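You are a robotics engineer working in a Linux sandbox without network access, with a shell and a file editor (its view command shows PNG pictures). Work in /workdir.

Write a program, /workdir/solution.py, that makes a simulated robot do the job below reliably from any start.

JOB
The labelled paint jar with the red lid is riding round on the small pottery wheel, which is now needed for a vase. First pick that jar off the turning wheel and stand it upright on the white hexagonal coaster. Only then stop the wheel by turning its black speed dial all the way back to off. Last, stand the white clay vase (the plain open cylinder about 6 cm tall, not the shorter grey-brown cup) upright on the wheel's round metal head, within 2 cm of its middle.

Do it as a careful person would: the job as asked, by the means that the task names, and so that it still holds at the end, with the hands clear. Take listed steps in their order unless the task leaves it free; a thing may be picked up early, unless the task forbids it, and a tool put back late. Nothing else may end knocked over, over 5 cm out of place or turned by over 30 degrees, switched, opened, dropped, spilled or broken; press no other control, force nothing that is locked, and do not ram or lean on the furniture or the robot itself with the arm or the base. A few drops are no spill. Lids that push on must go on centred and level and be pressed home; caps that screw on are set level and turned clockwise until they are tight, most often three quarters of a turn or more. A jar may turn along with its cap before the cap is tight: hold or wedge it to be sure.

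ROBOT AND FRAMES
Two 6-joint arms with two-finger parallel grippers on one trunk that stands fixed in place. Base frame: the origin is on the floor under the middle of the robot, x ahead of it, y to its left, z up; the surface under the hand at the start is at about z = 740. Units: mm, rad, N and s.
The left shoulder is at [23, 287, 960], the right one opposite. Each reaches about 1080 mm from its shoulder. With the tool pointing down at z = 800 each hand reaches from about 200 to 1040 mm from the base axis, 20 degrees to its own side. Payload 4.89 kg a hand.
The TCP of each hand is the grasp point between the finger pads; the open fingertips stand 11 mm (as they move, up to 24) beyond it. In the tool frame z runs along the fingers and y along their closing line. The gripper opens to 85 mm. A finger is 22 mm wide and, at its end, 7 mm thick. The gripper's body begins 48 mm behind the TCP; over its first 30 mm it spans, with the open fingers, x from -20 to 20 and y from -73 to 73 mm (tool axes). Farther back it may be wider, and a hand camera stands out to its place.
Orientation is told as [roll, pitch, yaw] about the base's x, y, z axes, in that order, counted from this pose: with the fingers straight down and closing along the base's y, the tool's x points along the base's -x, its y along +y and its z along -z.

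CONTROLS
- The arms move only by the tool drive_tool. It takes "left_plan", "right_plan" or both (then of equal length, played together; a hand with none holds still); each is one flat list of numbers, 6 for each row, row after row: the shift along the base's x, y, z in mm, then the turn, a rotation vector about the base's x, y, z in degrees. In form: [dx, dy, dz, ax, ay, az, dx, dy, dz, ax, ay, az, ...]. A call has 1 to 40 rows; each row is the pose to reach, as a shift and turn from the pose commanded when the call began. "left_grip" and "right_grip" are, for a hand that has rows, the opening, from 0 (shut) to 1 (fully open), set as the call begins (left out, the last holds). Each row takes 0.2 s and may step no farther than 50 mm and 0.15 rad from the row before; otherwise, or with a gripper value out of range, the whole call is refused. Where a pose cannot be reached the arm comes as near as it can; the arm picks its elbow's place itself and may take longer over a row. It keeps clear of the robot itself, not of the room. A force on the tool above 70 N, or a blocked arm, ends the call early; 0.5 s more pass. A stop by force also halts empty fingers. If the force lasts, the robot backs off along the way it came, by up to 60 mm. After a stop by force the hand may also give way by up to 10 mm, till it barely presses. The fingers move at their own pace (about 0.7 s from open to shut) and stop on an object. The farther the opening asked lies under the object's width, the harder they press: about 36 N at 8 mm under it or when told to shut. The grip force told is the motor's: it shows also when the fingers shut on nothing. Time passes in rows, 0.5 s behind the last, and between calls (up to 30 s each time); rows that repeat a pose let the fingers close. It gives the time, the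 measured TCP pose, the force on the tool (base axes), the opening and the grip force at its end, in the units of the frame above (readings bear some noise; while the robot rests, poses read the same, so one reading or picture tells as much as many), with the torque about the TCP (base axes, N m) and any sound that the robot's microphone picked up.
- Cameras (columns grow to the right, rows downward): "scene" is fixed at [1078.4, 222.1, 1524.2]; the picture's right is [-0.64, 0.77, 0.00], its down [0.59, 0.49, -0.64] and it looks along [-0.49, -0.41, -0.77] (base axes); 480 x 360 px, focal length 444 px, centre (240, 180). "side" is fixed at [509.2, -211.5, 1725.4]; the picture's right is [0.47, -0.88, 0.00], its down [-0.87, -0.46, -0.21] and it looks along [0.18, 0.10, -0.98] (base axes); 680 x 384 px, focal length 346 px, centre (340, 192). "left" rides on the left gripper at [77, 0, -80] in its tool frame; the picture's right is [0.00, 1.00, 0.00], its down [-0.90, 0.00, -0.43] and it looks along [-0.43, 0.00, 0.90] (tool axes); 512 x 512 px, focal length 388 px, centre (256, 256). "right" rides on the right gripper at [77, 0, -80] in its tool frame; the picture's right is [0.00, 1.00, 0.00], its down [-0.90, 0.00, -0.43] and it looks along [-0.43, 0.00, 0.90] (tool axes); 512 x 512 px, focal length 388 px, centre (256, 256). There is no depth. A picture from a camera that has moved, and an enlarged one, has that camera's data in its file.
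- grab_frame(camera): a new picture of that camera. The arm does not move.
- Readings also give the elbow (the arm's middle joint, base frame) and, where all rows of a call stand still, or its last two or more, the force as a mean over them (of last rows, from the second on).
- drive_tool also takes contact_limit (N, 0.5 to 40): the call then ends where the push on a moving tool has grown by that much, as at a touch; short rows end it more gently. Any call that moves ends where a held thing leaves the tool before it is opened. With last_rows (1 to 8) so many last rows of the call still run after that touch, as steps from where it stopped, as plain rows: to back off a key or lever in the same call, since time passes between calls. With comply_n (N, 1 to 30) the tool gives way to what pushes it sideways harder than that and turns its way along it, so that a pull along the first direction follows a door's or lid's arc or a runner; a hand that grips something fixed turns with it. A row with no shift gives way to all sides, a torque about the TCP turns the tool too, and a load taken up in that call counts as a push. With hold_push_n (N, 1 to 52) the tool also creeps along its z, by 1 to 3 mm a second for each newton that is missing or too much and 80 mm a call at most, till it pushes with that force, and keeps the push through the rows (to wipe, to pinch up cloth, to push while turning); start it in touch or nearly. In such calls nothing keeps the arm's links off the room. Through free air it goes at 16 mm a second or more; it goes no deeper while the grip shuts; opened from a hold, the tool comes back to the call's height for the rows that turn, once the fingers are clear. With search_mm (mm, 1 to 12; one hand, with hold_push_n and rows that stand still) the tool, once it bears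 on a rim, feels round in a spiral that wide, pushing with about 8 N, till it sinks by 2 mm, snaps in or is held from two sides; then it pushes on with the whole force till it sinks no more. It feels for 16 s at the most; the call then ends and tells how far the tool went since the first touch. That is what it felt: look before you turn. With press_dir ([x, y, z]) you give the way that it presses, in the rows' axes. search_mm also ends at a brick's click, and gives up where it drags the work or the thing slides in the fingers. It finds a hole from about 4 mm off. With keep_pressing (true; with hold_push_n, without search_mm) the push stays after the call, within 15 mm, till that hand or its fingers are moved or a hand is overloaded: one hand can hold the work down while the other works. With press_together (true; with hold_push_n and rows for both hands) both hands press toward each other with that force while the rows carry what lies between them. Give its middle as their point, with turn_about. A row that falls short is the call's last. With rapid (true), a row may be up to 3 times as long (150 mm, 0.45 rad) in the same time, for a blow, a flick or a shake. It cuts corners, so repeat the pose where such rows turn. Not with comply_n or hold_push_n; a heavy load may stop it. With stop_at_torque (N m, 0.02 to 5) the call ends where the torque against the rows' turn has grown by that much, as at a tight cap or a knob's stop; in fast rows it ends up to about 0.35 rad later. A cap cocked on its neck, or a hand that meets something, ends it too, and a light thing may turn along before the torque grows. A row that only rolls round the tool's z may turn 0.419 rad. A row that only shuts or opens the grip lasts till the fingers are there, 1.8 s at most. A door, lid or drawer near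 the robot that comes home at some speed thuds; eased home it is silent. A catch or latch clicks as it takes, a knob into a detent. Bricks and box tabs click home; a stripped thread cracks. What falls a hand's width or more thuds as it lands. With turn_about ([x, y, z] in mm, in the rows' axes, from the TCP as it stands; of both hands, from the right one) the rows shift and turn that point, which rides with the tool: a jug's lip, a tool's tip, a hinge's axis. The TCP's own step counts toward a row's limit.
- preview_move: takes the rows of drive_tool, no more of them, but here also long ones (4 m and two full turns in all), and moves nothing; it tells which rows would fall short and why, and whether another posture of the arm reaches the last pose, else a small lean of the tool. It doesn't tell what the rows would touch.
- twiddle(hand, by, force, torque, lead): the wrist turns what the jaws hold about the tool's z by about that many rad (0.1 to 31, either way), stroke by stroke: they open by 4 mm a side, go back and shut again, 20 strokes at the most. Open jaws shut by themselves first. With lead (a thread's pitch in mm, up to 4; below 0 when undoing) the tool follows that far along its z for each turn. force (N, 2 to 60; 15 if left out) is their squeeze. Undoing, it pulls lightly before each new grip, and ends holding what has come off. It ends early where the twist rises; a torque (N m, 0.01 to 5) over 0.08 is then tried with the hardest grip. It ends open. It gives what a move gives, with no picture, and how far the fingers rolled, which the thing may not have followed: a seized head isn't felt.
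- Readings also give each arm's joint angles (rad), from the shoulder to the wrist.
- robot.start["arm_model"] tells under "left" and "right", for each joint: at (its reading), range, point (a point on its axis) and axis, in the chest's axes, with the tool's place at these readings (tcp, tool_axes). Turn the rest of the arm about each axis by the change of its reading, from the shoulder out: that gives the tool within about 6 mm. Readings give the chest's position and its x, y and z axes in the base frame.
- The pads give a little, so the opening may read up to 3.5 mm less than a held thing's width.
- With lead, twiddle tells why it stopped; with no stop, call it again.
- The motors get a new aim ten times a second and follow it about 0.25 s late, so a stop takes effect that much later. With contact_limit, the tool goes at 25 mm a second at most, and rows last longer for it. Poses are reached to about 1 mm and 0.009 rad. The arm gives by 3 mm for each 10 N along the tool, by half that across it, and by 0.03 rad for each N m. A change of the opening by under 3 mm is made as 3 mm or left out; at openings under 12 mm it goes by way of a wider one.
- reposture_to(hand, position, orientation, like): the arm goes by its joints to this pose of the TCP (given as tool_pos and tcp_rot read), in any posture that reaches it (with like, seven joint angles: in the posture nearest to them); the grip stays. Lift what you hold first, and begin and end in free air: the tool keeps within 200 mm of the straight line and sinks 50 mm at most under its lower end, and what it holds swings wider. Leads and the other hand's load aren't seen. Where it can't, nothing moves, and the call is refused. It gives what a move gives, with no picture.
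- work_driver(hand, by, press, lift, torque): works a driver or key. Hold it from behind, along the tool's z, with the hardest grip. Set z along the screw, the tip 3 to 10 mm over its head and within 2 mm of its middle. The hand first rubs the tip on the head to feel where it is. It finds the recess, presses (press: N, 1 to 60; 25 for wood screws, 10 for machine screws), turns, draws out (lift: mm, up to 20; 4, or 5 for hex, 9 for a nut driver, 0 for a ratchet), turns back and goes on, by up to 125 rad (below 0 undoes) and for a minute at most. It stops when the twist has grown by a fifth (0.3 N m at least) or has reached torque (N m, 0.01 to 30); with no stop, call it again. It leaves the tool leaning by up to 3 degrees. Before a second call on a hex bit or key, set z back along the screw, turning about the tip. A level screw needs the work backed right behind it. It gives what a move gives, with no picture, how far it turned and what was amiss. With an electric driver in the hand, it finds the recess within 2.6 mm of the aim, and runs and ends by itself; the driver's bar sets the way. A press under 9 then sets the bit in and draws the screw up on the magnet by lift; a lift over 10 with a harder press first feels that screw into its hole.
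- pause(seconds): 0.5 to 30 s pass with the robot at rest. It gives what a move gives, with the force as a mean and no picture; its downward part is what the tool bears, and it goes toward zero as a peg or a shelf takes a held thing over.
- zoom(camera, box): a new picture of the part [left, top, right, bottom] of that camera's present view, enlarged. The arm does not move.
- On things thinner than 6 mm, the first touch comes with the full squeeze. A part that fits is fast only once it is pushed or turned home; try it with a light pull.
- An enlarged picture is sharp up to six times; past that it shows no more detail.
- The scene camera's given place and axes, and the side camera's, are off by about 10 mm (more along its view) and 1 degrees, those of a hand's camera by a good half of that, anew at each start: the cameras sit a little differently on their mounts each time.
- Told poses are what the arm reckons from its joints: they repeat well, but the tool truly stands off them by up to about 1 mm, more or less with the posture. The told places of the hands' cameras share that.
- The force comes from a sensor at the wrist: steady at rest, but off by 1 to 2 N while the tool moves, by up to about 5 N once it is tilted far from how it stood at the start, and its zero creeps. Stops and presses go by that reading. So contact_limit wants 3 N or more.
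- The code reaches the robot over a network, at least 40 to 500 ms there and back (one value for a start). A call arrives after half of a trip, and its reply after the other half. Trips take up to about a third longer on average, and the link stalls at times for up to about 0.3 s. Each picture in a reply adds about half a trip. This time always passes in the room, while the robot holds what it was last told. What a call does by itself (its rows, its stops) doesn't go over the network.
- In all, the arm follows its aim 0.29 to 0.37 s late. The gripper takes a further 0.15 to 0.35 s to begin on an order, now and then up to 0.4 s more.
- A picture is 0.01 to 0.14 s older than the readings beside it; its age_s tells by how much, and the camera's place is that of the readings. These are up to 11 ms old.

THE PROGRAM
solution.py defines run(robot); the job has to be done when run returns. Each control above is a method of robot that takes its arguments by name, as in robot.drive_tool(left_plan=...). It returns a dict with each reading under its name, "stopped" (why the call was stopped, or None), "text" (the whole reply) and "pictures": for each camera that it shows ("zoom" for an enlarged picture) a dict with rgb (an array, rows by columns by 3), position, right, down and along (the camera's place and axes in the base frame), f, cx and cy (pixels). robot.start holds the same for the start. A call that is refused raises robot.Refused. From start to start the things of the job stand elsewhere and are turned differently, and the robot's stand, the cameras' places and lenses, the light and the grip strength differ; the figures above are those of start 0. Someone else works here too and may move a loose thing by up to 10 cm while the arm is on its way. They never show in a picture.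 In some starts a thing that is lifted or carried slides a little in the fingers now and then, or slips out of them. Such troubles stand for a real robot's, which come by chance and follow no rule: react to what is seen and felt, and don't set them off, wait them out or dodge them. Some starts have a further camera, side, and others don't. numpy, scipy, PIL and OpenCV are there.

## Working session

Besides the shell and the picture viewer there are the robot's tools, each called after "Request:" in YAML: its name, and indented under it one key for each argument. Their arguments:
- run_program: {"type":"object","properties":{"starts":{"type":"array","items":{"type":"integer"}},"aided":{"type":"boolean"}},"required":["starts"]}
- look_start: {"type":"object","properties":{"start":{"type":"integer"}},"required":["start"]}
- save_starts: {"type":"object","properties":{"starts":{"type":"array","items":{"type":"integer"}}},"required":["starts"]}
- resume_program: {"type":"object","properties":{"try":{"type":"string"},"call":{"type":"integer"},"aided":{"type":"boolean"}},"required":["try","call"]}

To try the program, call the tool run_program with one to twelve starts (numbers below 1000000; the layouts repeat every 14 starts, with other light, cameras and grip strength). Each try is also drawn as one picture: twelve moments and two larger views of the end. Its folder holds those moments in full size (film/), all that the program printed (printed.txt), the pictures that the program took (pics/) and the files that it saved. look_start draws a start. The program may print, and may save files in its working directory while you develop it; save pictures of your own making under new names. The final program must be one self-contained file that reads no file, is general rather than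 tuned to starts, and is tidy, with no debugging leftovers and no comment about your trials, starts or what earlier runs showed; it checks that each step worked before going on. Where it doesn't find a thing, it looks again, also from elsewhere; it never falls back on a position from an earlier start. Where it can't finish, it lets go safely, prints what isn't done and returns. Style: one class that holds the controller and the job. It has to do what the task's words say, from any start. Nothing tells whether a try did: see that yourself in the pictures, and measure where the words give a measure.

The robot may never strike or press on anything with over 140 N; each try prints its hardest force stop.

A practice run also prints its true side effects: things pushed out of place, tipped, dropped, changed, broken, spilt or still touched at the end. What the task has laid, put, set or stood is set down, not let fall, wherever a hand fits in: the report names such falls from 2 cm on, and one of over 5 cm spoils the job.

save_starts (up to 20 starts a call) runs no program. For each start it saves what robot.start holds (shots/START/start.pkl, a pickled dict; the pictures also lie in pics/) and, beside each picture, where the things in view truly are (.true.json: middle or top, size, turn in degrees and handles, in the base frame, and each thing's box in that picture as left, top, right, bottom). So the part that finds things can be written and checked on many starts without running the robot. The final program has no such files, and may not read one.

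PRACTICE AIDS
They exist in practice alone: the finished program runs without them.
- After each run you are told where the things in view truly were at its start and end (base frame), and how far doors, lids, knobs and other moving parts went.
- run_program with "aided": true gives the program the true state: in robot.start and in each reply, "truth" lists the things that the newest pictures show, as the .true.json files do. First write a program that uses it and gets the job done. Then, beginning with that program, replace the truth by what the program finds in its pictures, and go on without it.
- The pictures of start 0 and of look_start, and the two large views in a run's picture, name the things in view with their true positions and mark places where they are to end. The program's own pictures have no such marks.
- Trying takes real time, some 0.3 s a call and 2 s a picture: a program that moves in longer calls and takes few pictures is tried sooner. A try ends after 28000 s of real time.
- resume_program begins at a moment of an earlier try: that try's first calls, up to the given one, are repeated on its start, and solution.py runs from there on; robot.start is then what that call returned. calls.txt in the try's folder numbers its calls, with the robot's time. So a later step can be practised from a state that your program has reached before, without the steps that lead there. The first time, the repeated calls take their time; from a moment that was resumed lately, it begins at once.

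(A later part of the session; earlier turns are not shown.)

Request:
run_program:
  starts: [90,91,92,93,94,95,96]

```text
start 90: the program ran to its end; ended at 243 s after 96 calls; force stops 0; side effects: none; picture: runs/054_start90/film.png
truly, at the start (base frame, mm): red paint jar middle [686.0, 637.0, 872.0], turned 156.0 degrees; hexagonal clay coaster middle [377.0, 395.0, 743.0], turned -98.0 degrees; wheel speed dial middle [595.0, 630.0, 794.0], turned to 60.0 degrees (shut 0.0, open 120.0); dry clay vase middle [499.0, 606.0, 771.0], turned -168.0 degrees; top of the wheel head top [700.0, 630.0, 842.0], turned 166.0 degrees; lump of soft clay middle [570.0, 84.0, 766.0]; clay roller middle [655.0, 80.0, 765.0], turned -90.0 degrees; canvas board middle [595.0, 80.0, 746.0], turned -90.0 degrees; round clay coaster middle [550.0, 225.0, 743.0], turned -90.0 degrees; wooden modelling spatula middle [765.0, 83.0, 742.0], turned 0.0 degrees; water bowl middle [775.0, 185.0, 768.0], turned -90.0 degrees; care card middle [765.0, -10.0, 740.0], its own corners [[699.0, -44.0, 740.0], [826.0, -53.0, 740.0], [831.0, 23.0, 740.0], [704.0, 32.0, 740.0]], 100% lying open; red paint jar lid middle [686.0, 637.0, 899.0], turned 156.0 degrees; damp clay tile middle [553.0, 475.0, 752.0], turned -90.0 degrees; unpainted clay star middle [648.0, 324.0, 752.0], turned -90.0 degrees; pink sponge middle [750.0, -115.0, 756.0]
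truly, at the end (base frame, mm): red paint jar middle [376.0, 393.0, 777.0], turned -47.0 degrees; hexagonal clay coaster middle [377.0, 395.0, 743.0], turned -98.0 degrees; wheel speed dial middle [595.0, 630.0, 794.0], turned to 0.0 degrees (shut 0.0, open 120.0); dry clay vase middle [704.0, 631.0, 873.0], turned -171.0 degrees; top of the wheel head top [700.0, 630.0, 842.0], turned 101.0 degrees; red paint jar lid middle [376.0, 392.0, 804.0], turned -47.0 degrees; damp clay tile middle [553.0, 475.0, 752.0], turned -90.0 degrees; damp clay cup middle [640.0, 485.0, 774.0], turned -90.0 degrees; clay stopper middle [611.0, -477.0, 748.0], turned -90.0 degrees; ware board middle [595.0, 405.0, 744.0], turned -90.0 degrees; clay pinch bowl middle [617.0, -438.0, 751.0], turned -90.0 degrees; damp clay bowl middle [642.0, 400.0, 762.0], turned -90.0 degrees; wheel head middle [700.0, 630.0, 838.0], turned to 64630.7 degrees (shut 0.0, open 180.0); clay ball middle [623.0, -565.0, 749.0], turned -90.0 degrees; clay ball middle [631.0, -560.0, 749.0], turned -90.0 degrees; clay chiminea middle [665.0, -365.0, 792.0], turned -106.0 degrees
truly, parts that move: wheel speed dial turns from 0 (shut) to 120 (open) degrees: 60 at the start, -0 to 60 on the way, 0 at the end; wheel head turns from 0 (shut) to 180 (open) degrees: 5684.3 at the start, 5684.3 to 64630.8 on the way, 64630.7 at the end; kitchen scale tare button slides from 0 (shut) to 2 (open) mm: -0 at the start, -0 to -0 on the way, -0 at the end; water sprayer trigger turns from 0 (shut) to 20 (open) degrees: -0 at the start, -0 to -0 on the way, -0 at the end; heat dial turns from 0 (shut) to 120 (open) degrees: 0 at the start, 0 to 0 on the way, 0 at the end

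start 91: the program ran to its end; ended at 250 s after 93 calls; force stops 0; side effects: none; picture: runs/054_start91/film.png
truly, at the start (base frame, mm): red paint jar middle [986.0, -73.0, 872.0], turned 53.0 degrees; hexagonal clay coaster middle [723.0, 256.0, 743.0], turned 64.0 degrees; wheel speed dial middle [902.0, -11.0, 794.0], turned to 60.0 degrees (shut 0.0, open 120.0); dry clay vase middle [900.0, 405.0, 771.0], turned -169.0 degrees; top of the wheel head top [976.0, -85.0, 842.0], turned 63.0 degrees; round clay coaster middle [583.0, -266.0, 743.0], turned -135.0 degrees; lump of soft clay middle [498.0, -379.0, 766.0]; unpainted clay star middle [723.0, -264.0, 752.0], turned -135.0 degrees; canvas board middle [513.0, -400.0, 746.0], turned -135.0 degrees; ware board middle [742.0, -170.0, 744.0], turned -135.0 degrees; clay roller middle [555.0, -442.0, 765.0], turned -135.0 degrees; damp clay bowl middle [772.0, -206.0, 762.0], turned -135.0 degrees; damp clay tile middle [762.0, -90.0, 752.0], turned -135.0 degrees; damp clay cup middle [831.0, -145.0, 774.0], turned -135.0 degrees; kitchen scale tare button middle [968.0, 142.0, 759.0], slid to -0.0 (shut 0.0, open 2.0); water bowl middle [714.0, -453.0, 768.0], turned -135.0 degrees
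truly, at the end (base frame, mm): red paint jar middle [721.0, 255.0, 777.0], turned -82.0 degrees; hexagonal clay coaster middle [723.0, 256.0, 743.0], turned 64.0 degrees; wheel speed dial middle [902.0, -11.0, 794.0], turned to 0.0 degrees (shut 0.0, open 120.0); dry clay vase middle [977.0, -86.0, 873.0], turned 157.0 degrees; top of the wheel head top [976.0, -85.0, 842.0], turned 178.0 degrees; lump of soft clay middle [498.0, -379.0, 766.0]; clay roller middle [555.0, -442.0, 765.0], turned -135.0 degrees; canvas board middle [513.0, -400.0, 746.0], turned -135.0 degrees; pink sponge middle [484.0, -647.0, 756.0]; care card middle [569.0, -583.0, 740.0], its own corners [[499.0, -560.0, 740.0], [582.0, -656.0, 740.0], [640.0, -606.0, 740.0], [556.0, -511.0, 740.0]], 100% lying open; emery cloth middle [383.0, -665.0, 743.0], its own corners [[366.0, -612.0, 755.0], [284.0, -631.0, 744.0], [456.0, -757.0, 745.0], [465.0, -700.0, 740.0]], 100% lying open; sanding sponge middle [258.0, -651.0, 753.0]; wooden modelling spatula middle [635.0, -518.0, 742.0], turned -45.0 degrees; rubber stamp middle [566.0, -714.0, 777.0], turned -125.0 degrees; art brush middle [775.0, -624.0, 866.0], turned -117.0 degrees; round clay coaster middle [583.0, -266.0, 743.0], turned -135.0 degrees
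truly, parts that move: wheel speed dial turns from 0 (shut) to 120 (open) degrees: 60 at the start, -0 to 60.5 on the way, 0 at the end; kitchen scale tare button slides from 0 (shut) to 2 (open) mm: -0 at the start, -0 to -0 on the way, -0 at the end; wheel head turns from 0 (shut) to 180 (open) degrees: 12495.5 at the start, 12495.5 to 65113.1 on the way, 65112.6 at the end; water sprayer trigger turns from 0 (shut) to 20 (open) degrees: -0 at the start, -0 to -0 on the way, -0 at the end; top drawer slides from 0 (shut) to 304 (open) mm: 0 at the start, 0 to 0 on the way, 0 at the end

start 92: the program ran to its end; ended at 296 s after 101 calls; force stops 0; side effects: none; picture: runs/054_start92/film.png
truly, at the start (base frame, mm): red paint jar middle [990.0, -78.0, 872.0], turned 28.0 degrees; hexagonal clay coaster middle [681.0, 84.0, 743.0], turned -57.0 degrees; wheel speed dial middle [902.0, -10.0, 794.0], turned to 60.0 degrees (shut 0.0, open 120.0); dry clay vase middle [847.0, 362.0, 771.0], turned -58.0 degrees; top of the wheel head top [976.0, -85.0, 842.0], turned 38.0 degrees; round clay coaster middle [583.0, -265.0, 743.0], turned -135.0 degrees; unpainted clay star middle [723.0, -264.0, 752.0], turned -135.0 degrees; damp clay bowl middle [772.0, -206.0, 762.0], turned -135.0 degrees; ware board middle [742.0, -170.0, 744.0], turned -135.0 degrees; lump of soft clay middle [498.0, -378.0, 766.0]; damp clay tile middle [762.0, -90.0, 752.0], turned -135.0 degrees; water sprayer trigger middle [944.0, -286.0, 920.0], turned to -0.0 degrees (shut 0.0, open 20.0); damp clay cup middle [831.0, -144.0, 774.0], turned -135.0 degrees; clay roller middle [555.0, -442.0, 765.0], turned -135.0 degrees; canvas board middle [513.0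, -399.0, 746.0], turned -135.0 degrees; water jug middle [856.0, -368.0, 812.0], turned 115.0 degrees
truly, at the end (base frame, mm): red paint jar middle [678.0, 82.0, 777.0], turned -39.0 degrees; hexagonal clay coaster middle [681.0, 84.0, 743.0], turned -57.0 degrees; wheel speed dial middle [902.0, -10.0, 794.0], turned to 0.0 degrees (shut 0.0, open 120.0); dry clay vase middle [976.0, -83.0, 873.0], turned -89.0 degrees; top of the wheel head top [976.0, -85.0, 842.0], turned 20.0 degrees; lump of soft clay middle [498.0, -378.0, 766.0]; clay roller middle [555.0, -442.0, 765.0], turned -135.0 degrees; canvas board middle [513.0, -399.0, 746.0], turned -135.0 degrees; pink sponge middle [484.0, -647.0, 756.0]; care card middle [569.0, -583.0, 740.0], its own corners [[499.0, -560.0, 740.0], [582.0, -656.0, 740.0], [640.0, -606.0, 740.0], [556.0, -510.0, 740.0]], 100% lying open; emery cloth middle [383.0, -665.0, 743.0], its own corners [[366.0, -612.0, 755.0], [284.0, -631.0, 744.0], [456.0, -757.0, 745.0], [466.0, -700.0, 740.0]], 100% lying open; sanding sponge middle [258.0, -651.0, 753.0]; wooden modelling spatula middle [635.0, -517.0, 742.0], turned -45.0 degrees; rubber stamp middle [566.0, -714.0, 777.0], turned -125.0 degrees; art brush middle [775.0, -624.0, 866.0], turned -117.0 degrees; round clay coaster middle [583.0, -265.0, 743.0], turned -135.0 degrees
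truly, parts that move: wheel speed dial turns from 0 (shut) to 120 (open) degrees: 60 at the start, -0 to 60.8 on the way, 0 at the end; water sprayer trigger turns from 0 (shut) to 20 (open) degrees: -0 at the start, -0 to -0 on the way, -0 at the end; kitchen scale tare button slides from 0 (shut) to 2 (open) mm: -0 at the start, -0 to -0 on the way, -0 at the end; wheel head turns from 0 (shut) to 180 (open) degrees: 11048.3 at the start, 11048.3 to 71074.9 on the way, 71074.9 at the end

start 93: the program ran to its end; ended at 268 s after 99 calls; force stops 0; side effects: none; picture: runs/054_start93/film.png
truly, at the start (base frame, mm): red paint jar middle [1012.0, -34.0, 872.0], turned 89.0 degrees; hexagonal clay coaster middle [581.0, -72.0, 743.0], turned 53.0 degrees; wheel speed dial middle [937.0, 25.0, 794.0], turned to 60.0 degrees (shut 0.0, open 120.0); dry clay vase middle [1019.0, 385.0, 771.0], turned -16.0 degrees; top of the wheel head top [1011.0, -49.0, 842.0], turned 99.0 degrees; lump of soft clay middle [533.0, -343.0, 766.0]; round clay coaster middle [619.0, -230.0, 743.0], turned -135.0 degrees; clay roller middle [591.0, -406.0, 765.0], turned -135.0 degrees; canvas board middle [548.0, -364.0, 746.0], turned -135.0 degrees; unpainted clay star middle [758.0, -229.0, 752.0], turned -135.0 degrees; water bowl middle [750.0, -417.0, 768.0], turned -135.0 degrees; damp clay bowl middle [808.0, -171.0, 762.0], turned -135.0 degrees; ware board middle [778.0, -134.0, 744.0], turned -135.0 degrees; water jug middle [891.0, -332.0, 812.0], turned 115.0 degrees; water sprayer trigger middle [979.0, -250.0, 920.0], turned to -0.0 degrees (shut 0.0, open 20.0); wooden modelling spatula middle [670.0, -482.0, 742.0], turned -45.0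 degrees
truly, at the end (base frame, mm): red paint jar middle [579.0, -73.0, 777.0], turned 145.0 degrees; hexagonal clay coaster middle [581.0, -72.0, 743.0], turned 53.0 degrees; wheel speed dial middle [937.0, 25.0, 794.0], turned to 0.0 degrees (shut 0.0, open 120.0); dry clay vase middle [1011.0, -49.0, 873.0], turned -45.0 degrees; top of the wheel head top [1011.0, -49.0, 842.0], turned 157.0 degrees; lump of soft clay middle [533.0, -343.0, 766.0]; pink sponge middle [520.0, -612.0, 756.0]; clay roller middle [591.0, -406.0, 765.0], turned -135.0 degrees; emery cloth middle [418.0, -630.0, 743.0], its own corners [[402.0, -576.0, 755.0], [319.0, -596.0, 744.0], [492.0, -722.0, 745.0], [501.0, -665.0, 740.0]], 100% lying open; canvas board middle [548.0, -364.0, 746.0], turned -135.0 degrees; sanding sponge middle [294.0, -615.0, 753.0]; care card middle [605.0, -548.0, 740.0], its own corners [[534.0, -525.0, 740.0], [618.0, -621.0, 740.0], [675.0, -571.0, 740.0], [592.0, -475.0, 740.0]], 100% lying open; rubber stamp middle [601.0, -679.0, 777.0], turned -125.0 degrees; clay chiminea middle [283.0, -728.0, 792.0], turned -151.0 degrees; wooden modelling spatula middle [670.0, -482.0, 742.0], turned -45.0 degrees
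truly, parts that move: wheel speed dial turns from 0 (shut) to 120 (open) degrees: 60 at the start, -0 to 60 on the way, 0 at the end; water sprayer trigger turns from 0 (shut) to 20 (open) degrees: -0 at the start, -0 to -0 on the way, -0 at the end; wheel head turns from 0 (shut) to 180 (open) degrees: 12887.9 at the start, 12887.9 to 70851.6 on the way, 70851.6 at the end; kitchen scale tare button slides from 0 (shut) to 2 (open) mm: -0 at the start, -0 to -0 on the way, -0 at the end; heat dial turns from 0 (shut) to 120 (open) degrees: 0 at the start, 0 to 0 on the way, 0 at the end; power knob turns from 0 (shut) to 70 (open) degrees: 0 at the start, 0 to 0 on the way, 0 at the end; dryer door turns from 0 (shut) to 115 (open) degrees: 0 at the start, 0 to 0 on the way, 0 at the end

start 94: the program ran to its end; ended at 285 s after 100 calls; force stops 0; side effects: none; picture: runs/054_start94/film.png
truly, at the start (base frame, mm): red paint jar middle [988.0, -74.0, 872.0], turned 42.0 degrees; hexagonal clay coaster middle [637.0, -9.0, 743.0], turned 115.0 degrees; wheel speed dial middle [902.0, -10.0, 794.0], turned to 60.0 degrees (shut 0.0, open 120.0); dry clay vase middle [784.0, 63.0, 771.0], turned 11.0 degrees; top of the wheel head top [976.0, -85.0, 842.0], turned 52.0 degrees; round clay coaster middle [583.0, -265.0, 743.0], turned -135.0 degrees; unpainted clay star middle [723.0, -264.0, 752.0], turned -135.0 degrees; lump of soft clay middle [498.0, -378.0, 766.0]; damp clay bowl middle [772.0, -206.0, 762.0], turned -135.0 degrees; clay roller middle [555.0, -442.0, 765.0], turned -135.0 degrees; ware board middle [742.0, -170.0, 744.0], turned -135.0 degrees; canvas board middle [513.0, -399.0, 746.0], turned -135.0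 degrees; water sprayer trigger middle [944.0, -286.0, 920.0], turned to -0.0 degrees (shut 0.0, open 20.0); water bowl middle [714.0, -452.0, 768.0], turned -135.0 degrees; water jug middle [856.0, -368.0, 812.0], turned 115.0 degrees; damp clay cup middle [831.0, -144.0, 774.0], turned -135.0 degrees
truly, at the end (base frame, mm): red paint jar middle [635.0, -10.0, 777.0], turned 78.0 degrees; hexagonal clay coaster middle [637.0, -9.0, 743.0], turned 115.0 degrees; wheel speed dial middle [902.0, -10.0, 794.0], turned to 0.0 degrees (shut 0.0, open 120.0); dry clay vase middle [976.0, -83.0, 873.0], turned 19.0 degrees; top of the wheel head top [976.0, -85.0, 842.0], turned -103.0 degrees; lump of soft clay middle [498.0, -378.0, 766.0]; clay roller middle [555.0, -442.0, 765.0], turned -135.0 degrees; canvas board middle [513.0, -399.0, 746.0], turned -135.0 degrees; pink sponge middle [484.0, -647.0, 756.0]; care card middle [569.0, -583.0, 740.0], its own corners [[499.0, -560.0, 740.0], [582.0, -656.0, 740.0], [640.0, -606.0, 740.0], [556.0, -510.0, 740.0]], 100% lying open; emery cloth middle [383.0, -665.0, 743.0], its own corners [[366.0, -612.0, 755.0], [284.0, -631.0, 744.0], [456.0, -757.0, 745.0], [466.0, -700.0, 740.0]], 100% lying open; sanding sponge middle [258.0, -651.0, 753.0]; wooden modelling spatula middle [635.0, -517.0, 742.0], turned -45.0 degrees; rubber stamp middle [566.0, -714.0, 777.0], turned -125.0 degrees; art brush middle [775.0, -624.0, 866.0], turned -117.0 degrees; round clay coaster middle [583.0, -265.0, 743.0], turned -135.0 degrees
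truly, parts that move: wheel speed dial turns from 0 (shut) to 120 (open) degrees: 60 at the start, -0 to 61.2 on the way, 0 at the end; water sprayer trigger turns from 0 (shut) to 20 (open) degrees: -0 at the start, -0 to -0 on the way, -0 at the end; wheel head turns from 0 (shut) to 180 (open) degrees: 6368.3 at the start, 6368.3 to 73472.3 on the way, 73472.3 at the end; kitchen scale tare button slides from 0 (shut) to 2 (open) mm: -0 at the start, -0 to -0 on the way, -0 at the end

start 95: the program ran to its end; ended at 307 s after 105 calls; force stops 0; side effects: none; picture: runs/054_start95/film.png
truly, at the start (base frame, mm): red paint jar middle [989.0, -77.0, 872.0], turned 31.0 degrees; hexagonal clay coaster middle [508.0, -68.0, 743.0], turned -90.0 degrees; wheel speed dial middle [902.0, -11.0, 794.0], turned to 60.0 degrees (shut 0.0, open 120.0); dry clay vase middle [617.0, 164.0, 771.0], turned 90.0 degrees; top of the wheel head top [976.0, -85.0, 842.0], turned 41.0 degrees; water jug middle [856.0, -368.0, 812.0], turned 115.0 degrees; water sprayer trigger middle [944.0, -286.0, 920.0], turned to -0.0 degrees (shut 0.0, open 20.0); water bowl middle [714.0, -453.0, 768.0], turned -135.0 degrees; unpainted clay star middle [723.0, -264.0, 752.0], turned -135.0 degrees; clay roller middle [555.0, -442.0, 765.0], turned -135.0 degrees; art brush middle [805.0, -606.0, 864.0], turned -40.0 degrees; art brush middle [775.0, -624.0, 866.0], turned -117.0 degrees; art brush middle [802.0, -619.0, 866.0], turned -37.0 degrees; art brush middle [787.0, -627.0, 866.0], turned -85.0 degrees; round clay coaster middle [583.0, -266.0, 743.0], turned -135.0 degrees; lump of soft clay middle [498.0, -379.0, 766.0]
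truly, at the end (base frame, mm): red paint jar middle [505.0, -69.0, 777.0], turned -36.0 degrees; hexagonal clay coaster middle [508.0, -68.0, 743.0], turned -90.0 degrees; wheel speed dial middle [902.0, -11.0, 794.0], turned to 0.0 degrees (shut 0.0, open 120.0); dry clay vase middle [974.0, -85.0, 873.0], turned 68.0 degrees; top of the wheel head top [976.0, -85.0, 842.0], turned -110.0 degrees; lump of soft clay middle [498.0, -379.0, 766.0]; clay roller middle [555.0, -442.0, 765.0], turned -135.0 degrees; canvas board middle [513.0, -400.0, 746.0], turned -135.0 degrees; pink sponge middle [484.0, -647.0, 756.0]; care card middle [569.0, -583.0, 740.0], its own corners [[499.0, -560.0, 740.0], [582.0, -656.0, 740.0], [640.0, -606.0, 740.0], [556.0, -511.0, 740.0]], 100% lying open; emery cloth middle [383.0, -665.0, 743.0], its own corners [[366.0, -612.0, 755.0], [284.0, -631.0, 744.0], [456.0, -757.0, 745.0], [465.0, -700.0, 740.0]], 100% lying open; sanding sponge middle [258.0, -651.0, 753.0]; wooden modelling spatula middle [635.0, -518.0, 742.0], turned -45.0 degrees; rubber stamp middle [566.0, -714.0, 777.0], turned -125.0 degrees; art brush middle [775.0, -624.0, 866.0], turned -117.0 degrees; round clay coaster middle [583.0, -266.0, 743.0], turned -135.0 degrees
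truly, parts that move: wheel speed dial turns from 0 (shut) to 120 (open) degrees: 60 at the start, -0 to 60.2 on the way, 0 at the end; water sprayer trigger turns from 0 (shut) to 20 (open) degrees: -0 at the start, -0 to -0 on the way, -0 at the end; wheel head turns from 0 (shut) to 180 (open) degrees: 13597.1 at the start, 13597.1 to 78865.2 on the way, 78865.2 at the end; kitchen scale tare button slides from 0 (shut) to 2 (open) mm: -0 at the start, -0 to -0 on the way, -0 at the end; top drawer slides from 0 (shut) to 304 (open) mm: 0 at the start, 0 to 0 on the way, 0 at the end

start 96: the program ran to its end; ended at 248 s after 93 calls; force stops 0; side effects: none; picture: runs/054_start96/film.png
truly, at the start (base frame, mm): red paint jar middle [991.0, -88.0, 872.0], turned -12.0 degrees; hexagonal clay coaster middle [668.0, 124.0, 743.0], turned 154.0 degrees; wheel speed dial middle [902.0, -11.0, 794.0], turned to 60.0 degrees (shut 0.0, open 120.0); dry clay vase middle [886.0, 214.0, 771.0], turned 98.0 degrees; top of the wheel head top [976.0, -85.0, 842.0], turned -2.0 degrees; lump of soft clay middle [498.0, -379.0, 766.0]; round clay coaster middle [583.0, -266.0, 743.0], turned -135.0 degrees; canvas board middle [513.0, -400.0, 746.0], turned -135.0 degrees; clay roller middle [555.0, -442.0, 765.0], turned -135.0 degrees; unpainted clay star middle [723.0, -264.0, 752.0], turned -135.0 degrees; ware board middle [742.0, -170.0, 744.0], turned -135.0 degrees; damp clay bowl middle [772.0, -206.0, 762.0], turned -135.0 degrees; water bowl middle [714.0, -453.0, 768.0], turned -135.0 degrees; damp clay tile middle [762.0, -90.0, 752.0], turned -135.0 degrees; wooden modelling spatula middle [635.0, -518.0, 742.0], turned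 -45.0 degrees; damp clay cup middle [831.0, -145.0, 774.0], turned -135.0 degrees
truly, at the end (base frame, mm): red paint jar middle [665.0, 125.0, 777.0], turned -20.0 degrees; hexagonal clay coaster middle [668.0, 124.0, 743.0], turned 154.0 degrees; wheel speed dial middle [902.0, -11.0, 794.0], turned to 0.0 degrees (shut 0.0, open 120.0); dry clay vase middle [977.0, -85.0, 873.0], turned 76.0 degrees; top of the wheel head top [976.0, -85.0, 842.0], turned -146.0 degrees; lump of soft clay middle [498.0, -379.0, 766.0]; clay roller middle [555.0, -442.0, 765.0], turned -135.0 degrees; canvas board middle [513.0, -400.0, 746.0], turned -135.0 degrees; pink sponge middle [484.0, -647.0, 756.0]; care card middle [569.0, -583.0, 740.0], its own corners [[499.0, -560.0, 740.0], [582.0, -656.0, 740.0], [640.0, -606.0, 740.0], [556.0, -511.0, 740.0]], 100% lying open; emery cloth middle [383.0, -665.0, 743.0], its own corners [[366.0, -612.0, 755.0], [284.0, -631.0, 744.0], [456.0, -757.0, 745.0], [465.0, -700.0, 740.0]], 100% lying open; sanding sponge middle [258.0, -651.0, 753.0]; wooden modelling spatula middle [635.0, -518.0, 742.0], turned -45.0 degrees; rubber stamp middle [566.0, -714.0, 777.0], turned -125.0 degrees; art brush middle [775.0, -624.0, 866.0], turned -117.0 degrees; round clay coaster middle [583.0, -266.0, 743.0], turned -135.0 degrees
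truly, parts that move: wheel speed dial turns from 0 (shut) to 120 (open) degrees: 60 at the start, -0 to 60 on the way, 0 at the end; kitchen scale tare button slides from 0 (shut) to 2 (open) mm: -0 at the start, -0 to -0 on the way, -0 at the end; wheel head turns from 0 (shut) to 180 (open) degrees: 11836.7 at the start, 11836.7 to 64789.1 on the way, 64789.1 at the end; water sprayer trigger turns from 0 (shut) to 20 (open) degrees: -0 at the start, -0 to -0 on the way, -0 at the end; power knob turns from 0 (shut) to 70 (open) degrees: 0 at the start, 0 to 0 on the way, 0 at the end; heat dial turns from 0 (shut) to 120 (open) degrees: 0 at the start, 0 to 0 on the way, 0 at the end
```

Request:
run_program:
  starts: [97,98,99,100,101,102,103]

```text
start 97: the program ran to its end; ended at 352 s after 116 calls; force stops 0; side effects: none; picture: runs/055_start97/film.png
truly, at the start (base frame, mm): red paint jar middle [1047.0, -69.0, 872.0], turned 89.0 degrees; hexagonal clay coaster middle [796.0, 164.0, 743.0], turned -31.0 degrees; wheel speed dial middle [972.0, -10.0, 794.0], turned to 60.0 degrees (shut 0.0, open 120.0); dry clay vase middle [970.0, 272.0, 771.0], turned 11.0 degrees; top of the wheel head top [1047.0, -85.0, 842.0], turned 99.0 degrees; round clay coaster middle [654.0, -265.0, 743.0], turned -135.0 degrees; lump of soft clay middle [569.0, -378.0, 766.0]; unpainted clay star middle [794.0, -264.0, 752.0], turned -135.0 degrees; clay roller middle [626.0, -442.0, 765.0], turned -135.0 degrees; canvas board middle [583.0, -399.0, 746.0], turned -135.0 degrees; water bowl middle [785.0, -452.0, 768.0], turned -135.0 degrees; damp clay bowl middle [843.0, -206.0, 762.0], turned -135.0 degrees; ware board middle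 [813.0, -170.0, 744.0], turned -135.0 degrees; water jug middle [926.0, -368.0, 812.0], turned 115.0 degrees; water sprayer trigger middle [1014.0, -286.0, 920.0], turned to -0.0 degrees (shut 0.0, open 20.0); wooden modelling spatula middle [706.0, -517.0, 742.0], turned -45.0 degrees
truly, at the end (base frame, mm): red paint jar middle [795.0, 163.0, 777.0], turned 141.0 degrees; hexagonal clay coaster middle [796.0, 164.0, 743.0], turned -31.0 degrees; wheel speed dial middle [972.0, -10.0, 794.0], turned to 0.0 degrees (shut 0.0, open 120.0); dry clay vase middle [1048.0, -87.0, 873.0], turned -5.0 degrees; top of the wheel head top [1047.0, -85.0, 842.0], turned 163.0 degrees; lump of soft clay middle [569.0, -378.0, 766.0]; clay roller middle [626.0, -442.0, 765.0], turned -135.0 degrees; sanding sponge middle [329.0, -651.0, 753.0]; canvas board middle [583.0, -399.0, 746.0], turned -135.0 degrees; emery cloth middle [453.0, -665.0, 743.0], its own corners [[437.0, -611.0, 755.0], [355.0, -631.0, 744.0], [527.0, -757.0, 745.0], [536.0, -700.0, 740.0]], 100% lying open; pink sponge middle [555.0, -647.0, 756.0]; care card middle [640.0, -583.0, 740.0], its own corners [[570.0, -560.0, 740.0], [653.0, -656.0, 740.0], [710.0, -606.0, 740.0], [627.0, -510.0, 740.0]], 100% lying open; clay chiminea middle [318.0, -764.0, 792.0], turned -151.0 degrees
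truly, parts that move: wheel speed dial turns from 0 (shut) to 120 (open) degrees: 60 at the start, -0 to 61.3 on the way, 0 at the end; water sprayer trigger turns from 0 (shut) to 20 (open) degrees: -0 at the start, -0 to -0 on the way, -0 at the end; kitchen scale tare button slides from 0 (shut) to 2 (open) mm: -0 at the start, -0 to -0 on the way, -0 at the end; wheel head turns from 0 (shut) to 180 (open) degrees: 10281.5 at the start, 10281.5 to 67258.7 on the way, 67257.9 at the end; top drawer slides from 0 (shut) to 304 (open) mm: 0 at the start, 0 to 0 on the way, 0 at the end; heat dial turns from 0 (shut) to 120 (open) degrees: 0 at the start, 0 to 0 on the way, 0 at the end; power knob turns from 0 (shut) to 70 (open) degrees: 0 at the start, 0 to 0 on the way, 0 at the end

start 98: the program ran to its end; ended at 264 s after 99 calls; force stops 0; side effects: none; picture: runs/055_start98/film.png
truly, at the start (base frame, mm): red paint jar middle [990.0, -149.0, 872.0], turned 24.0 degrees; hexagonal clay coaster middle [541.0, -193.0, 743.0], turned -72.0 degrees; wheel speed dial middle [902.0, -81.0, 794.0], turned to 60.0 degrees (shut 0.0, open 120.0); dry clay vase middle [713.0, -85.0, 771.0], turned -99.0 degrees; top of the wheel head top [976.0, -156.0, 842.0], turned 34.0 degrees; round clay coaster middle [583.0, -336.0, 743.0], turned -135.0 degrees; lump of soft clay middle [498.0, -449.0, 766.0]; unpainted clay star middle [723.0, -335.0, 752.0], turned -135.0 degrees; canvas board middle [513.0, -470.0, 746.0], turned -135.0 degrees; ware board middle [742.0, -240.0, 744.0], turned -135.0 degrees; damp clay bowl middle [772.0, -277.0, 762.0], turned -135.0 degrees; clay roller middle [555.0, -513.0, 765.0], turned -135.0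 degrees; damp clay tile middle [762.0, -161.0, 752.0], turned -135.0 degrees; damp clay cup middle [831.0, -215.0, 774.0], turned -135.0 degrees; water bowl middle [714.0, -523.0, 768.0], turned -135.0 degrees; water sprayer trigger middle [944.0, -357.0, 920.0], turned to -0.0 degrees (shut 0.0, open 20.0)
truly, at the end (base frame, mm): red paint jar middle [538.0, -194.0, 777.0], turned -176.0 degrees; hexagonal clay coaster middle [541.0, -193.0, 743.0], turned -72.0 degrees; wheel speed dial middle [902.0, -81.0, 794.0], turned to 0.0 degrees (shut 0.0, open 120.0); dry clay vase middle [977.0, -155.0, 873.0], turned -109.0 degrees; top of the wheel head top [976.0, -156.0, 842.0], turned -74.0 degrees; lump of soft clay middle [498.0, -449.0, 766.0]; clay roller middle [555.0, -513.0, 765.0], turned -135.0 degrees; canvas board middle [513.0, -470.0, 746.0], turned -135.0 degrees; round clay coaster middle [583.0, -336.0, 743.0], turned -135.0 degrees; pink sponge middle [484.0, -718.0, 756.0]; care card middle [569.0, -654.0, 740.0], its own corners [[499.0, -631.0, 740.0], [582.0, -727.0, 740.0], [640.0, -677.0, 740.0], [556.0, -581.0, 740.0]], 100% lying open; red paint jar lid middle [537.0, -194.0, 804.0], turned -176.0 degrees; wooden modelling spatula middle [635.0, -588.0, 742.0], turned -45.0 degrees; emery cloth middle [383.0, -736.0, 743.0], its own corners [[366.0, -682.0, 755.0], [284.0, -702.0, 744.0], [456.0, -828.0, 745.0], [465.0, -771.0, 740.0]], 100% lying open; water bowl middle [714.0, -523.0, 768.0], turned -135.0 degrees; sanding sponge middle [258.0, -721.0, 753.0]
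truly, parts that move: wheel speed dial turns from 0 (shut) to 120 (open) degrees: 60 at the start, -0 to 61.2 on the way, 0 at the end; water sprayer trigger turns from 0 (shut) to 20 (open) degrees: -0 at the start, -0 to -0 on the way, -0 at the end; wheel head turns from 0 (shut) to 180 (open) degrees: 6134.3 at the start, 6134.3 to 67741.1 on the way, 67741 at the end; kitchen scale tare button slides from 0 (shut) to 2 (open) mm: -0 at the start, -0 to -0 on the way, -0 at the end

start 99: the program ran to its end; ended at 307 s after 114 calls; force stops 0; side effects: none; picture: runs/055_start99/film.png
truly, at the start (base frame, mm): red paint jar middle [1024.0, -41.0, 872.0], turned 35.0 degrees; hexagonal clay coaster middle [503.0, -34.0, 743.0], turned 120.0 degrees; wheel speed dial middle [937.0, 25.0, 794.0], turned to 60.0 degrees (shut 0.0, open 120.0); dry clay vase middle [970.0, 308.0, 771.0], turned 97.0 degrees; top of the wheel head top [1011.0, -49.0, 842.0], turned 45.0 degrees; lump of soft clay middle [533.0, -343.0, 766.0]; clay roller middle [591.0, -406.0, 765.0], turned -135.0 degrees; round clay coaster middle [619.0, -230.0, 743.0], turned -135.0 degrees; canvas board middle [548.0, -364.0, 746.0], turned -135.0 degrees; unpainted clay star middle [758.0, -229.0, 752.0], turned -135.0 degrees; water bowl middle [750.0, -417.0, 768.0], turned -135.0 degrees; damp clay bowl middle [808.0, -171.0, 762.0], turned -135.0 degrees; wooden modelling spatula middle [670.0, -482.0, 742.0], turned -45.0 degrees; water jug middle [891.0, -332.0, 812.0], turned 115.0 degrees; ware board middle [778.0, -134.0, 744.0], turned -135.0 degrees; water sprayer trigger middle [979.0, -250.0, 920.0], turned to -0.0 degrees (shut 0.0, open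 20.0)
truly, at the end (base frame, mm): red paint jar middle [499.0, -36.0, 777.0], turned -135.0 degrees; hexagonal clay coaster middle [503.0, -34.0, 743.0], turned 120.0 degrees; wheel speed dial middle [937.0, 25.0, 794.0], turned to 0.0 degrees (shut 0.0, open 120.0); dry clay vase middle [1012.0, -49.0, 873.0], turned 69.0 degrees; top of the wheel head top [1011.0, -49.0, 842.0], turned 78.0 degrees; lump of soft clay middle [533.0, -343.0, 766.0]; pink sponge middle [520.0, -612.0, 756.0]; clay roller middle [591.0, -406.0, 765.0], turned -135.0 degrees; emery cloth middle [418.0, -630.0, 743.0], its own corners [[402.0, -576.0, 755.0], [319.0, -596.0, 744.0], [492.0, -722.0, 745.0], [501.0, -665.0, 740.0]], 100% lying open; canvas board middle [548.0, -364.0, 746.0], turned -135.0 degrees; sanding sponge middle [294.0, -615.0, 753.0]; care card middle [605.0, -548.0, 740.0], its own corners [[534.0, -525.0, 740.0], [618.0, -621.0, 740.0], [675.0, -571.0, 740.0], [592.0, -475.0, 740.0]], 100% lying open; rubber stamp middle [601.0, -679.0, 777.0], turned -125.0 degrees; clay chiminea middle [283.0, -728.0, 792.0], turned -151.0 degrees; wooden modelling spatula middle [670.0, -482.0, 742.0], turned -45.0 degrees
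truly, parts that move: wheel speed dial turns from 0 (shut) to 120 (open) degrees: 60 at the start, -0 to 60 on the way, 0 at the end; water sprayer trigger turns from 0 (shut) to 20 (open) degrees: -0 at the start, -0 to -0 on the way, -0 at the end; kitchen scale tare button slides from 0 (shut) to 2 (open) mm: -0 at the start, -0 to -0 on the way, -0 at the end; wheel head turns from 0 (shut) to 180 (open) degrees: 13039.1 at the start, 13039.1 to 84812.7 on the way, 84812.6 at the end; heat dial turns from 0 (shut) to 120 (open) degrees: 0 at the start, 0 to 0 on the way, 0 at the end; top drawer slides from 0 (shut) to 304 (open) mm: 0 at the start, 0 to 0 on the way, 0 at the end; power knob turns from 0 (shut) to 70 (open) degrees: 0 at the start, 0 to 0 on the way, 0 at the end

start 100: the program ran to its end; ended at 241 s after 96 calls; force stops 0; side effects: none; picture: runs/055_start100/film.png
truly, at the start (base frame, mm): red paint jar middle [688.0, 590.0, 872.0], turned 141.0 degrees; hexagonal clay coaster middle [324.0, 312.0, 743.0], turned -161.0 degrees; wheel speed dial middle [595.0, 580.0, 794.0], turned to 60.0 degrees (shut 0.0, open 120.0); dry clay vase middle [489.0, 608.0, 771.0], turned -36.0 degrees; top of the wheel head top [700.0, 580.0, 842.0], turned 151.0 degrees; lump of soft clay middle [570.0, 34.0, 766.0]; canvas board middle [595.0, 30.0, 746.0], turned -90.0 degrees; round clay coaster middle [550.0, 175.0, 743.0], turned -90.0 degrees; clay roller middle [655.0, 30.0, 765.0], turned -90.0 degrees; red paint jar lid middle [688.0, 590.0, 899.0], turned 141.0 degrees; damp clay tile middle [553.0, 425.0, 752.0], turned -90.0 degrees; wheel head middle [700.0, 580.0, 838.0], turned to 2761.1 degrees (shut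 0.0, open 180.0); unpainted clay star middle [648.0, 274.0, 752.0], turned -90.0 degrees; damp clay cup middle [640.0, 435.0, 774.0], turned -90.0 degrees; kitchen scale tare button middle [534.0, 735.0, 759.0], slid to -0.0 (shut 0.0, open 2.0); water bowl middle [775.0, 135.0, 768.0], turned -90.0 degrees
truly, at the end (base frame, mm): red paint jar middle [324.0, 311.0, 777.0], turned -86.0 degrees; hexagonal clay coaster middle [324.0, 312.0, 743.0], turned -161.0 degrees; wheel speed dial middle [595.0, 580.0, 794.0], turned to 0.0 degrees (shut 0.0, open 120.0); dry clay vase middle [698.0, 578.0, 873.0], turned -31.0 degrees; top of the wheel head top [700.0, 580.0, 842.0], turned 94.0 degrees; red paint jar lid middle [324.0, 311.0, 804.0], turned -86.0 degrees; damp clay tile middle [553.0, 425.0, 752.0], turned -90.0 degrees; damp clay cup middle [640.0, 435.0, 774.0], turned -90.0 degrees; wheel head middle [700.0, 580.0, 838.0], turned to 64264.4 degrees (shut 0.0, open 180.0); clay pinch bowl middle [617.0, -488.0, 751.0], turned -90.0 degrees; clay stopper middle [611.0, -527.0, 748.0], turned -90.0 degrees; clay chiminea middle [665.0, -415.0, 792.0], turned -106.0 degrees; ware board middle [595.0, 355.0, 744.0], turned -90.0 degrees; sanding sponge middle [593.0, -328.0, 753.0]; mini pottery wheel middle [671.0, 580.0, 787.0], turned -90.0 degrees; tall clay pot middle [672.0, -510.0, 761.0], turned -90.0 degrees
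truly, parts that move: wheel speed dial turns from 0 (shut) to 120 (open) degrees: 60 at the start, -0 to 60 on the way, 0 at the end; wheel head turns from 0 (shut) to 180 (open) degrees: 2761.1 at the start, 2761.1 to 64264.4 on the way, 64264.4 at the end; kitchen scale tare button slides from 0 (shut) to 2 (open) mm: -0 at the start, -0 to -0 on the way, -0 at the end; water sprayer trigger turns from 0 (shut) to 20 (open) degrees: -0 at the start, -0 to -0 on the way, -0 at the end; heat dial turns from 0 (shut) to 120 (open) degrees: 0 at the start, 0 to 0 on the way, 0 at the end

start 101: the program ran to its end; ended at 231 s after 91 calls; force stops 0; side effects: none; picture: runs/055_start101/film.png
truly, at the start (base frame, mm): red paint jar middle [991.0, -16.0, 872.0], turned -5.0 degrees; hexagonal clay coaster middle [792.0, 136.0, 743.0], turned 89.0 degrees; wheel speed dial middle [902.0, 60.0, 794.0], turned to 60.0 degrees (shut 0.0, open 120.0); dry clay vase middle [910.0, 416.0, 771.0], turned -16.0 degrees; top of the wheel head top [976.0, -14.0, 842.0], turned 5.0 degrees; unpainted clay star middle [723.0, -193.0, 752.0], turned -135.0 degrees; round clay coaster middle [583.0, -195.0, 743.0], turned -135.0 degrees; damp clay bowl middle [772.0, -135.0, 762.0], turned -135.0 degrees; lump of soft clay middle [498.0, -308.0, 766.0]; water sprayer trigger middle [944.0, -215.0, 920.0], turned to -0.0 degrees (shut 0.0, open 20.0); ware board middle [742.0, -99.0, 744.0], turned -135.0 degrees; clay roller middle [555.0, -371.0, 765.0], turned -135.0 degrees; water jug middle [856.0, -297.0, 812.0], turned 115.0 degrees; water bowl middle [714.0, -382.0, 768.0], turned -135.0 degrees; canvas board middle [513.0, -329.0, 746.0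], turned -135.0 degrees; damp clay cup middle [831.0, -74.0, 774.0], turned -135.0 degrees
truly, at the end (base frame, mm): red paint jar middle [787.0, 137.0, 777.0], turned 160.0 degrees; hexagonal clay coaster middle [792.0, 136.0, 743.0], turned 89.0 degrees; wheel speed dial middle [902.0, 60.0, 794.0], turned to 0.0 degrees (shut 0.0, open 120.0); dry clay vase middle [974.0, -13.0, 873.0], turned -47.0 degrees; top of the wheel head top [976.0, -14.0, 842.0], turned 113.0 degrees; pink sponge middle [484.0, -576.0, 756.0]; emery cloth middle [383.0, -594.0, 743.0], its own corners [[366.0, -541.0, 755.0], [284.0, -561.0, 744.0], [456.0, -686.0, 745.0], [466.0, -629.0, 740.0]], 100% lying open; clay roller middle [555.0, -371.0, 765.0], turned -135.0 degrees; lump of soft clay middle [498.0, -308.0, 766.0]; care card middle [569.0, -513.0, 740.0], its own corners [[499.0, -490.0, 740.0], [582.0, -585.0, 740.0], [640.0, -536.0, 740.0], [556.0, -440.0, 740.0]], 100% lying open; canvas board middle [513.0, -329.0, 746.0], turned -135.0 degrees; sanding sponge middle [258.0, -580.0, 753.0]; rubber stamp middle [566.0, -643.0, 777.0], turned -125.0 degrees; wooden modelling spatula middle [635.0, -447.0, 742.0], turned -45.0 degrees; clay chiminea middle [248.0, -693.0, 792.0], turned -151.0 degrees; art brush middle [775.0, -554.0, 866.0], turned -117.0 degrees
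truly, parts that move: wheel speed dial turns from 0 (shut) to 120 (open) degrees: 60 at the start, -0 to 60 on the way, 0 at the end; water sprayer trigger turns from 0 (shut) to 20 (open) degrees: -0 at the start, -0 to -0 on the way, -0 at the end; wheel head turns from 0 (shut) to 180 (open) degrees: 10511.9 at the start, 10511.9 to 58928.3 on the way, 58928.2 at the end; kitchen scale tare button slides from 0 (shut) to 2 (open) mm: -0 at the start, -0 to -0 on the way, -0 at the end; top drawer slides from 0 (shut) to 304 (open) mm: 0 at the start, 0 to 0 on the way, 0 at the end

start 102: the program ran to its end; ended at 308 s after 109 calls; force stops 0; side effects: none; picture: runs/055_start102/film.png
truly, at the start (base frame, mm): red paint jar middle [982.0, -70.0, 872.0], turned 67.0 degrees; hexagonal clay coaster middle [761.0, 221.0, 743.0], turned -162.0 degrees; wheel speed dial middle [902.0, -11.0, 794.0], turned to 60.0 degrees (shut 0.0, open 120.0); dry clay vase middle [703.0, 82.0, 771.0], turned -149.0 degrees; top of the wheel head top [976.0, -85.0, 842.0], turned 77.0 degrees; round clay coaster middle [583.0, -266.0, 743.0], turned -135.0 degrees; unpainted clay star middle [723.0, -264.0, 752.0], turned -135.0 degrees; ware board middle [742.0, -170.0, 744.0], turned -135.0 degrees; damp clay bowl middle [772.0, -206.0, 762.0], turned -135.0 degrees; lump of soft clay middle [498.0, -379.0, 766.0]; damp clay tile middle [762.0, -90.0, 752.0], turned -135.0 degrees; damp clay cup middle [831.0, -145.0, 774.0], turned -135.0 degrees; canvas board middle [513.0, -400.0, 746.0], turned -135.0 degrees; clay roller middle [555.0, -442.0, 765.0], turned -135.0 degrees; water sprayer trigger middle [944.0, -286.0, 920.0], turned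 to -0.0 degrees (shut 0.0, open 20.0); water jug middle [856.0, -368.0, 812.0], turned 115.0 degrees
truly, at the end (base frame, mm): red paint jar middle [759.0, 219.0, 777.0], turned -118.0 degrees; hexagonal clay coaster middle [761.0, 221.0, 743.0], turned -162.0 degrees; wheel speed dial middle [902.0, -11.0, 794.0], turned to 0.0 degrees (shut 0.0, open 120.0); dry clay vase middle [975.0, -85.0, 873.0], turned -163.0 degrees; top of the wheel head top [976.0, -85.0, 842.0], turned -67.0 degrees; lump of soft clay middle [498.0, -379.0, 766.0]; clay roller middle [555.0, -442.0, 765.0], turned -135.0 degrees; canvas board middle [513.0, -400.0, 746.0], turned -135.0 degrees; pink sponge middle [484.0, -647.0, 756.0]; care card middle [569.0, -583.0, 740.0], its own corners [[499.0, -560.0, 740.0], [582.0, -656.0, 740.0], [640.0, -606.0, 740.0], [556.0, -511.0, 740.0]], 100% lying open; emery cloth middle [383.0, -665.0, 743.0], its own corners [[366.0, -612.0, 755.0], [284.0, -631.0, 744.0], [456.0, -757.0, 745.0], [465.0, -700.0, 740.0]], 100% lying open; sanding sponge middle [258.0, -651.0, 753.0]; wooden modelling spatula middle [635.0, -518.0, 742.0], turned -45.0 degrees; rubber stamp middle [566.0, -714.0, 777.0], turned -125.0 degrees; art brush middle [775.0, -624.0, 866.0], turned -117.0 degrees; round clay coaster middle [583.0, -266.0, 743.0], turned -135.0 degrees
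truly, parts that move: wheel speed dial turns from 0 (shut) to 120 (open) degrees: 60 at the start, -0 to 60 on the way, 0 at the end; water sprayer trigger turns from 0 (shut) to 20 (open) degrees: -0 at the start, -0 to -0 on the way, -0 at the end; wheel head turns from 0 (shut) to 180 (open) degrees: 6562.7 at the start, 6562.7 to 72428.3 on the way, 72428.1 at the end; kitchen scale tare button slides from 0 (shut) to 2 (open) mm: -0 at the start, -0 to -0 on the way, -0 at the end; top drawer slides from 0 (shut) to 304 (open) mm: 0 at the start, 0 to 0 on the way, 0 at the end; second drawer slides from 0 (shut) to 304 (open) mm: 0 at the start, 0 to 0 on the way, 0 at the end

start 103: the program ran to its end; ended at 240 s after 91 calls; force stops 0; side effects: none; picture: runs/055_start103/film.png
truly, at the start (base frame, mm): red paint jar middle [735.0, 585.0, 872.0], turned 163.0 degrees; hexagonal clay coaster middle [370.0, 382.0, 743.0], turned 152.0 degrees; wheel speed dial middle [645.0, 580.0, 794.0], turned to 60.0 degrees (shut 0.0, open 120.0); dry clay vase middle [319.0, 619.0, 771.0], turned -59.0 degrees; top of the wheel head top [750.0, 580.0, 842.0], turned 173.0 degrees; lump of soft clay middle [620.0, 34.0, 766.0]; round clay coaster middle [600.0, 175.0, 743.0], turned -90.0 degrees; canvas board middle [645.0, 30.0, 746.0], turned -90.0 degrees; clay roller middle [705.0, 30.0, 765.0], turned -90.0 degrees; red paint jar lid middle [735.0, 585.0, 899.0], turned 163.0 degrees; unpainted clay star middle [698.0, 274.0, 752.0], turned -90.0 degrees; damp clay tile middle [603.0, 425.0, 752.0], turned -90.0 degrees; kitchen scale tare button middle [584.0, 735.0, 759.0], slid to -0.0 (shut 0.0, open 2.0); ware board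 middle [645.0, 355.0, 744.0], turned -90.0 degrees; damp clay bowl middle [692.0, 350.0, 762.0], turned -90.0 degrees; wheel head middle [750.0, 580.0, 838.0], turned to 2782.7 degrees (shut 0.0, open 180.0)
truly, at the end (base frame, mm): red paint jar middle [369.0, 379.0, 777.0], turned 8.0 degrees; hexagonal clay coaster middle [370.0, 382.0, 743.0], turned 152.0 degrees; wheel speed dial middle [645.0, 580.0, 794.0], turned to 0.0 degrees (shut 0.0, open 120.0); dry clay vase middle [750.0, 580.0, 873.0], turned -122.0 degrees; top of the wheel head top [750.0, 580.0, 842.0], turned -108.0 degrees; red paint jar lid middle [369.0, 380.0, 804.0], turned 8.0 degrees; damp clay tile middle [603.0, 425.0, 752.0], turned -90.0 degrees; damp clay cup middle [690.0, 435.0, 774.0], turned -90.0 degrees; clay pinch bowl middle [667.0, -488.0, 751.0], turned -90.0 degrees; clay stopper middle [661.0, -527.0, 748.0], turned -90.0 degrees; wheel head middle [750.0, 580.0, 838.0], turned to 61541.9 degrees (shut 0.0, open 180.0); ware board middle [645.0, 355.0, 744.0], turned -90.0 degrees; sanding sponge middle [643.0, -328.0, 753.0]; clay chiminea middle [715.0, -415.0, 792.0], turned -106.0 degrees; clay ball middle [673.0, -615.0, 749.0], turned -90.0 degrees; damp clay bowl middle [692.0, 350.0, 762.0], turned -90.0 degrees
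truly, parts that move: wheel speed dial turns from 0 (shut) to 120 (open) degrees: 60 at the start, -0 to 60 on the way, 0 at the end; kitchen scale tare button slides from 0 (shut) to 2 (open) mm: -0 at the start, -0 to -0 on the way, -0 at the end; wheel head turns from 0 (shut) to 180 (open) degrees: 2782.7 at the start, 2782.7 to 61541.9 on the way, 61541.9 at the end; water sprayer trigger turns from 0 (shut) to 20 (open) degrees: -0 at the start, -0 to -0 on the way, -0 at the end; heat dial turns from 0 (shut) to 120 (open) degrees: 0 at the start, 0 to 0 on the way, 0 at the end; top drawer slides from 0 (shut) to 304 (open) mm: 0 at the start, 0 to 0 on the way, 0 at the end
```

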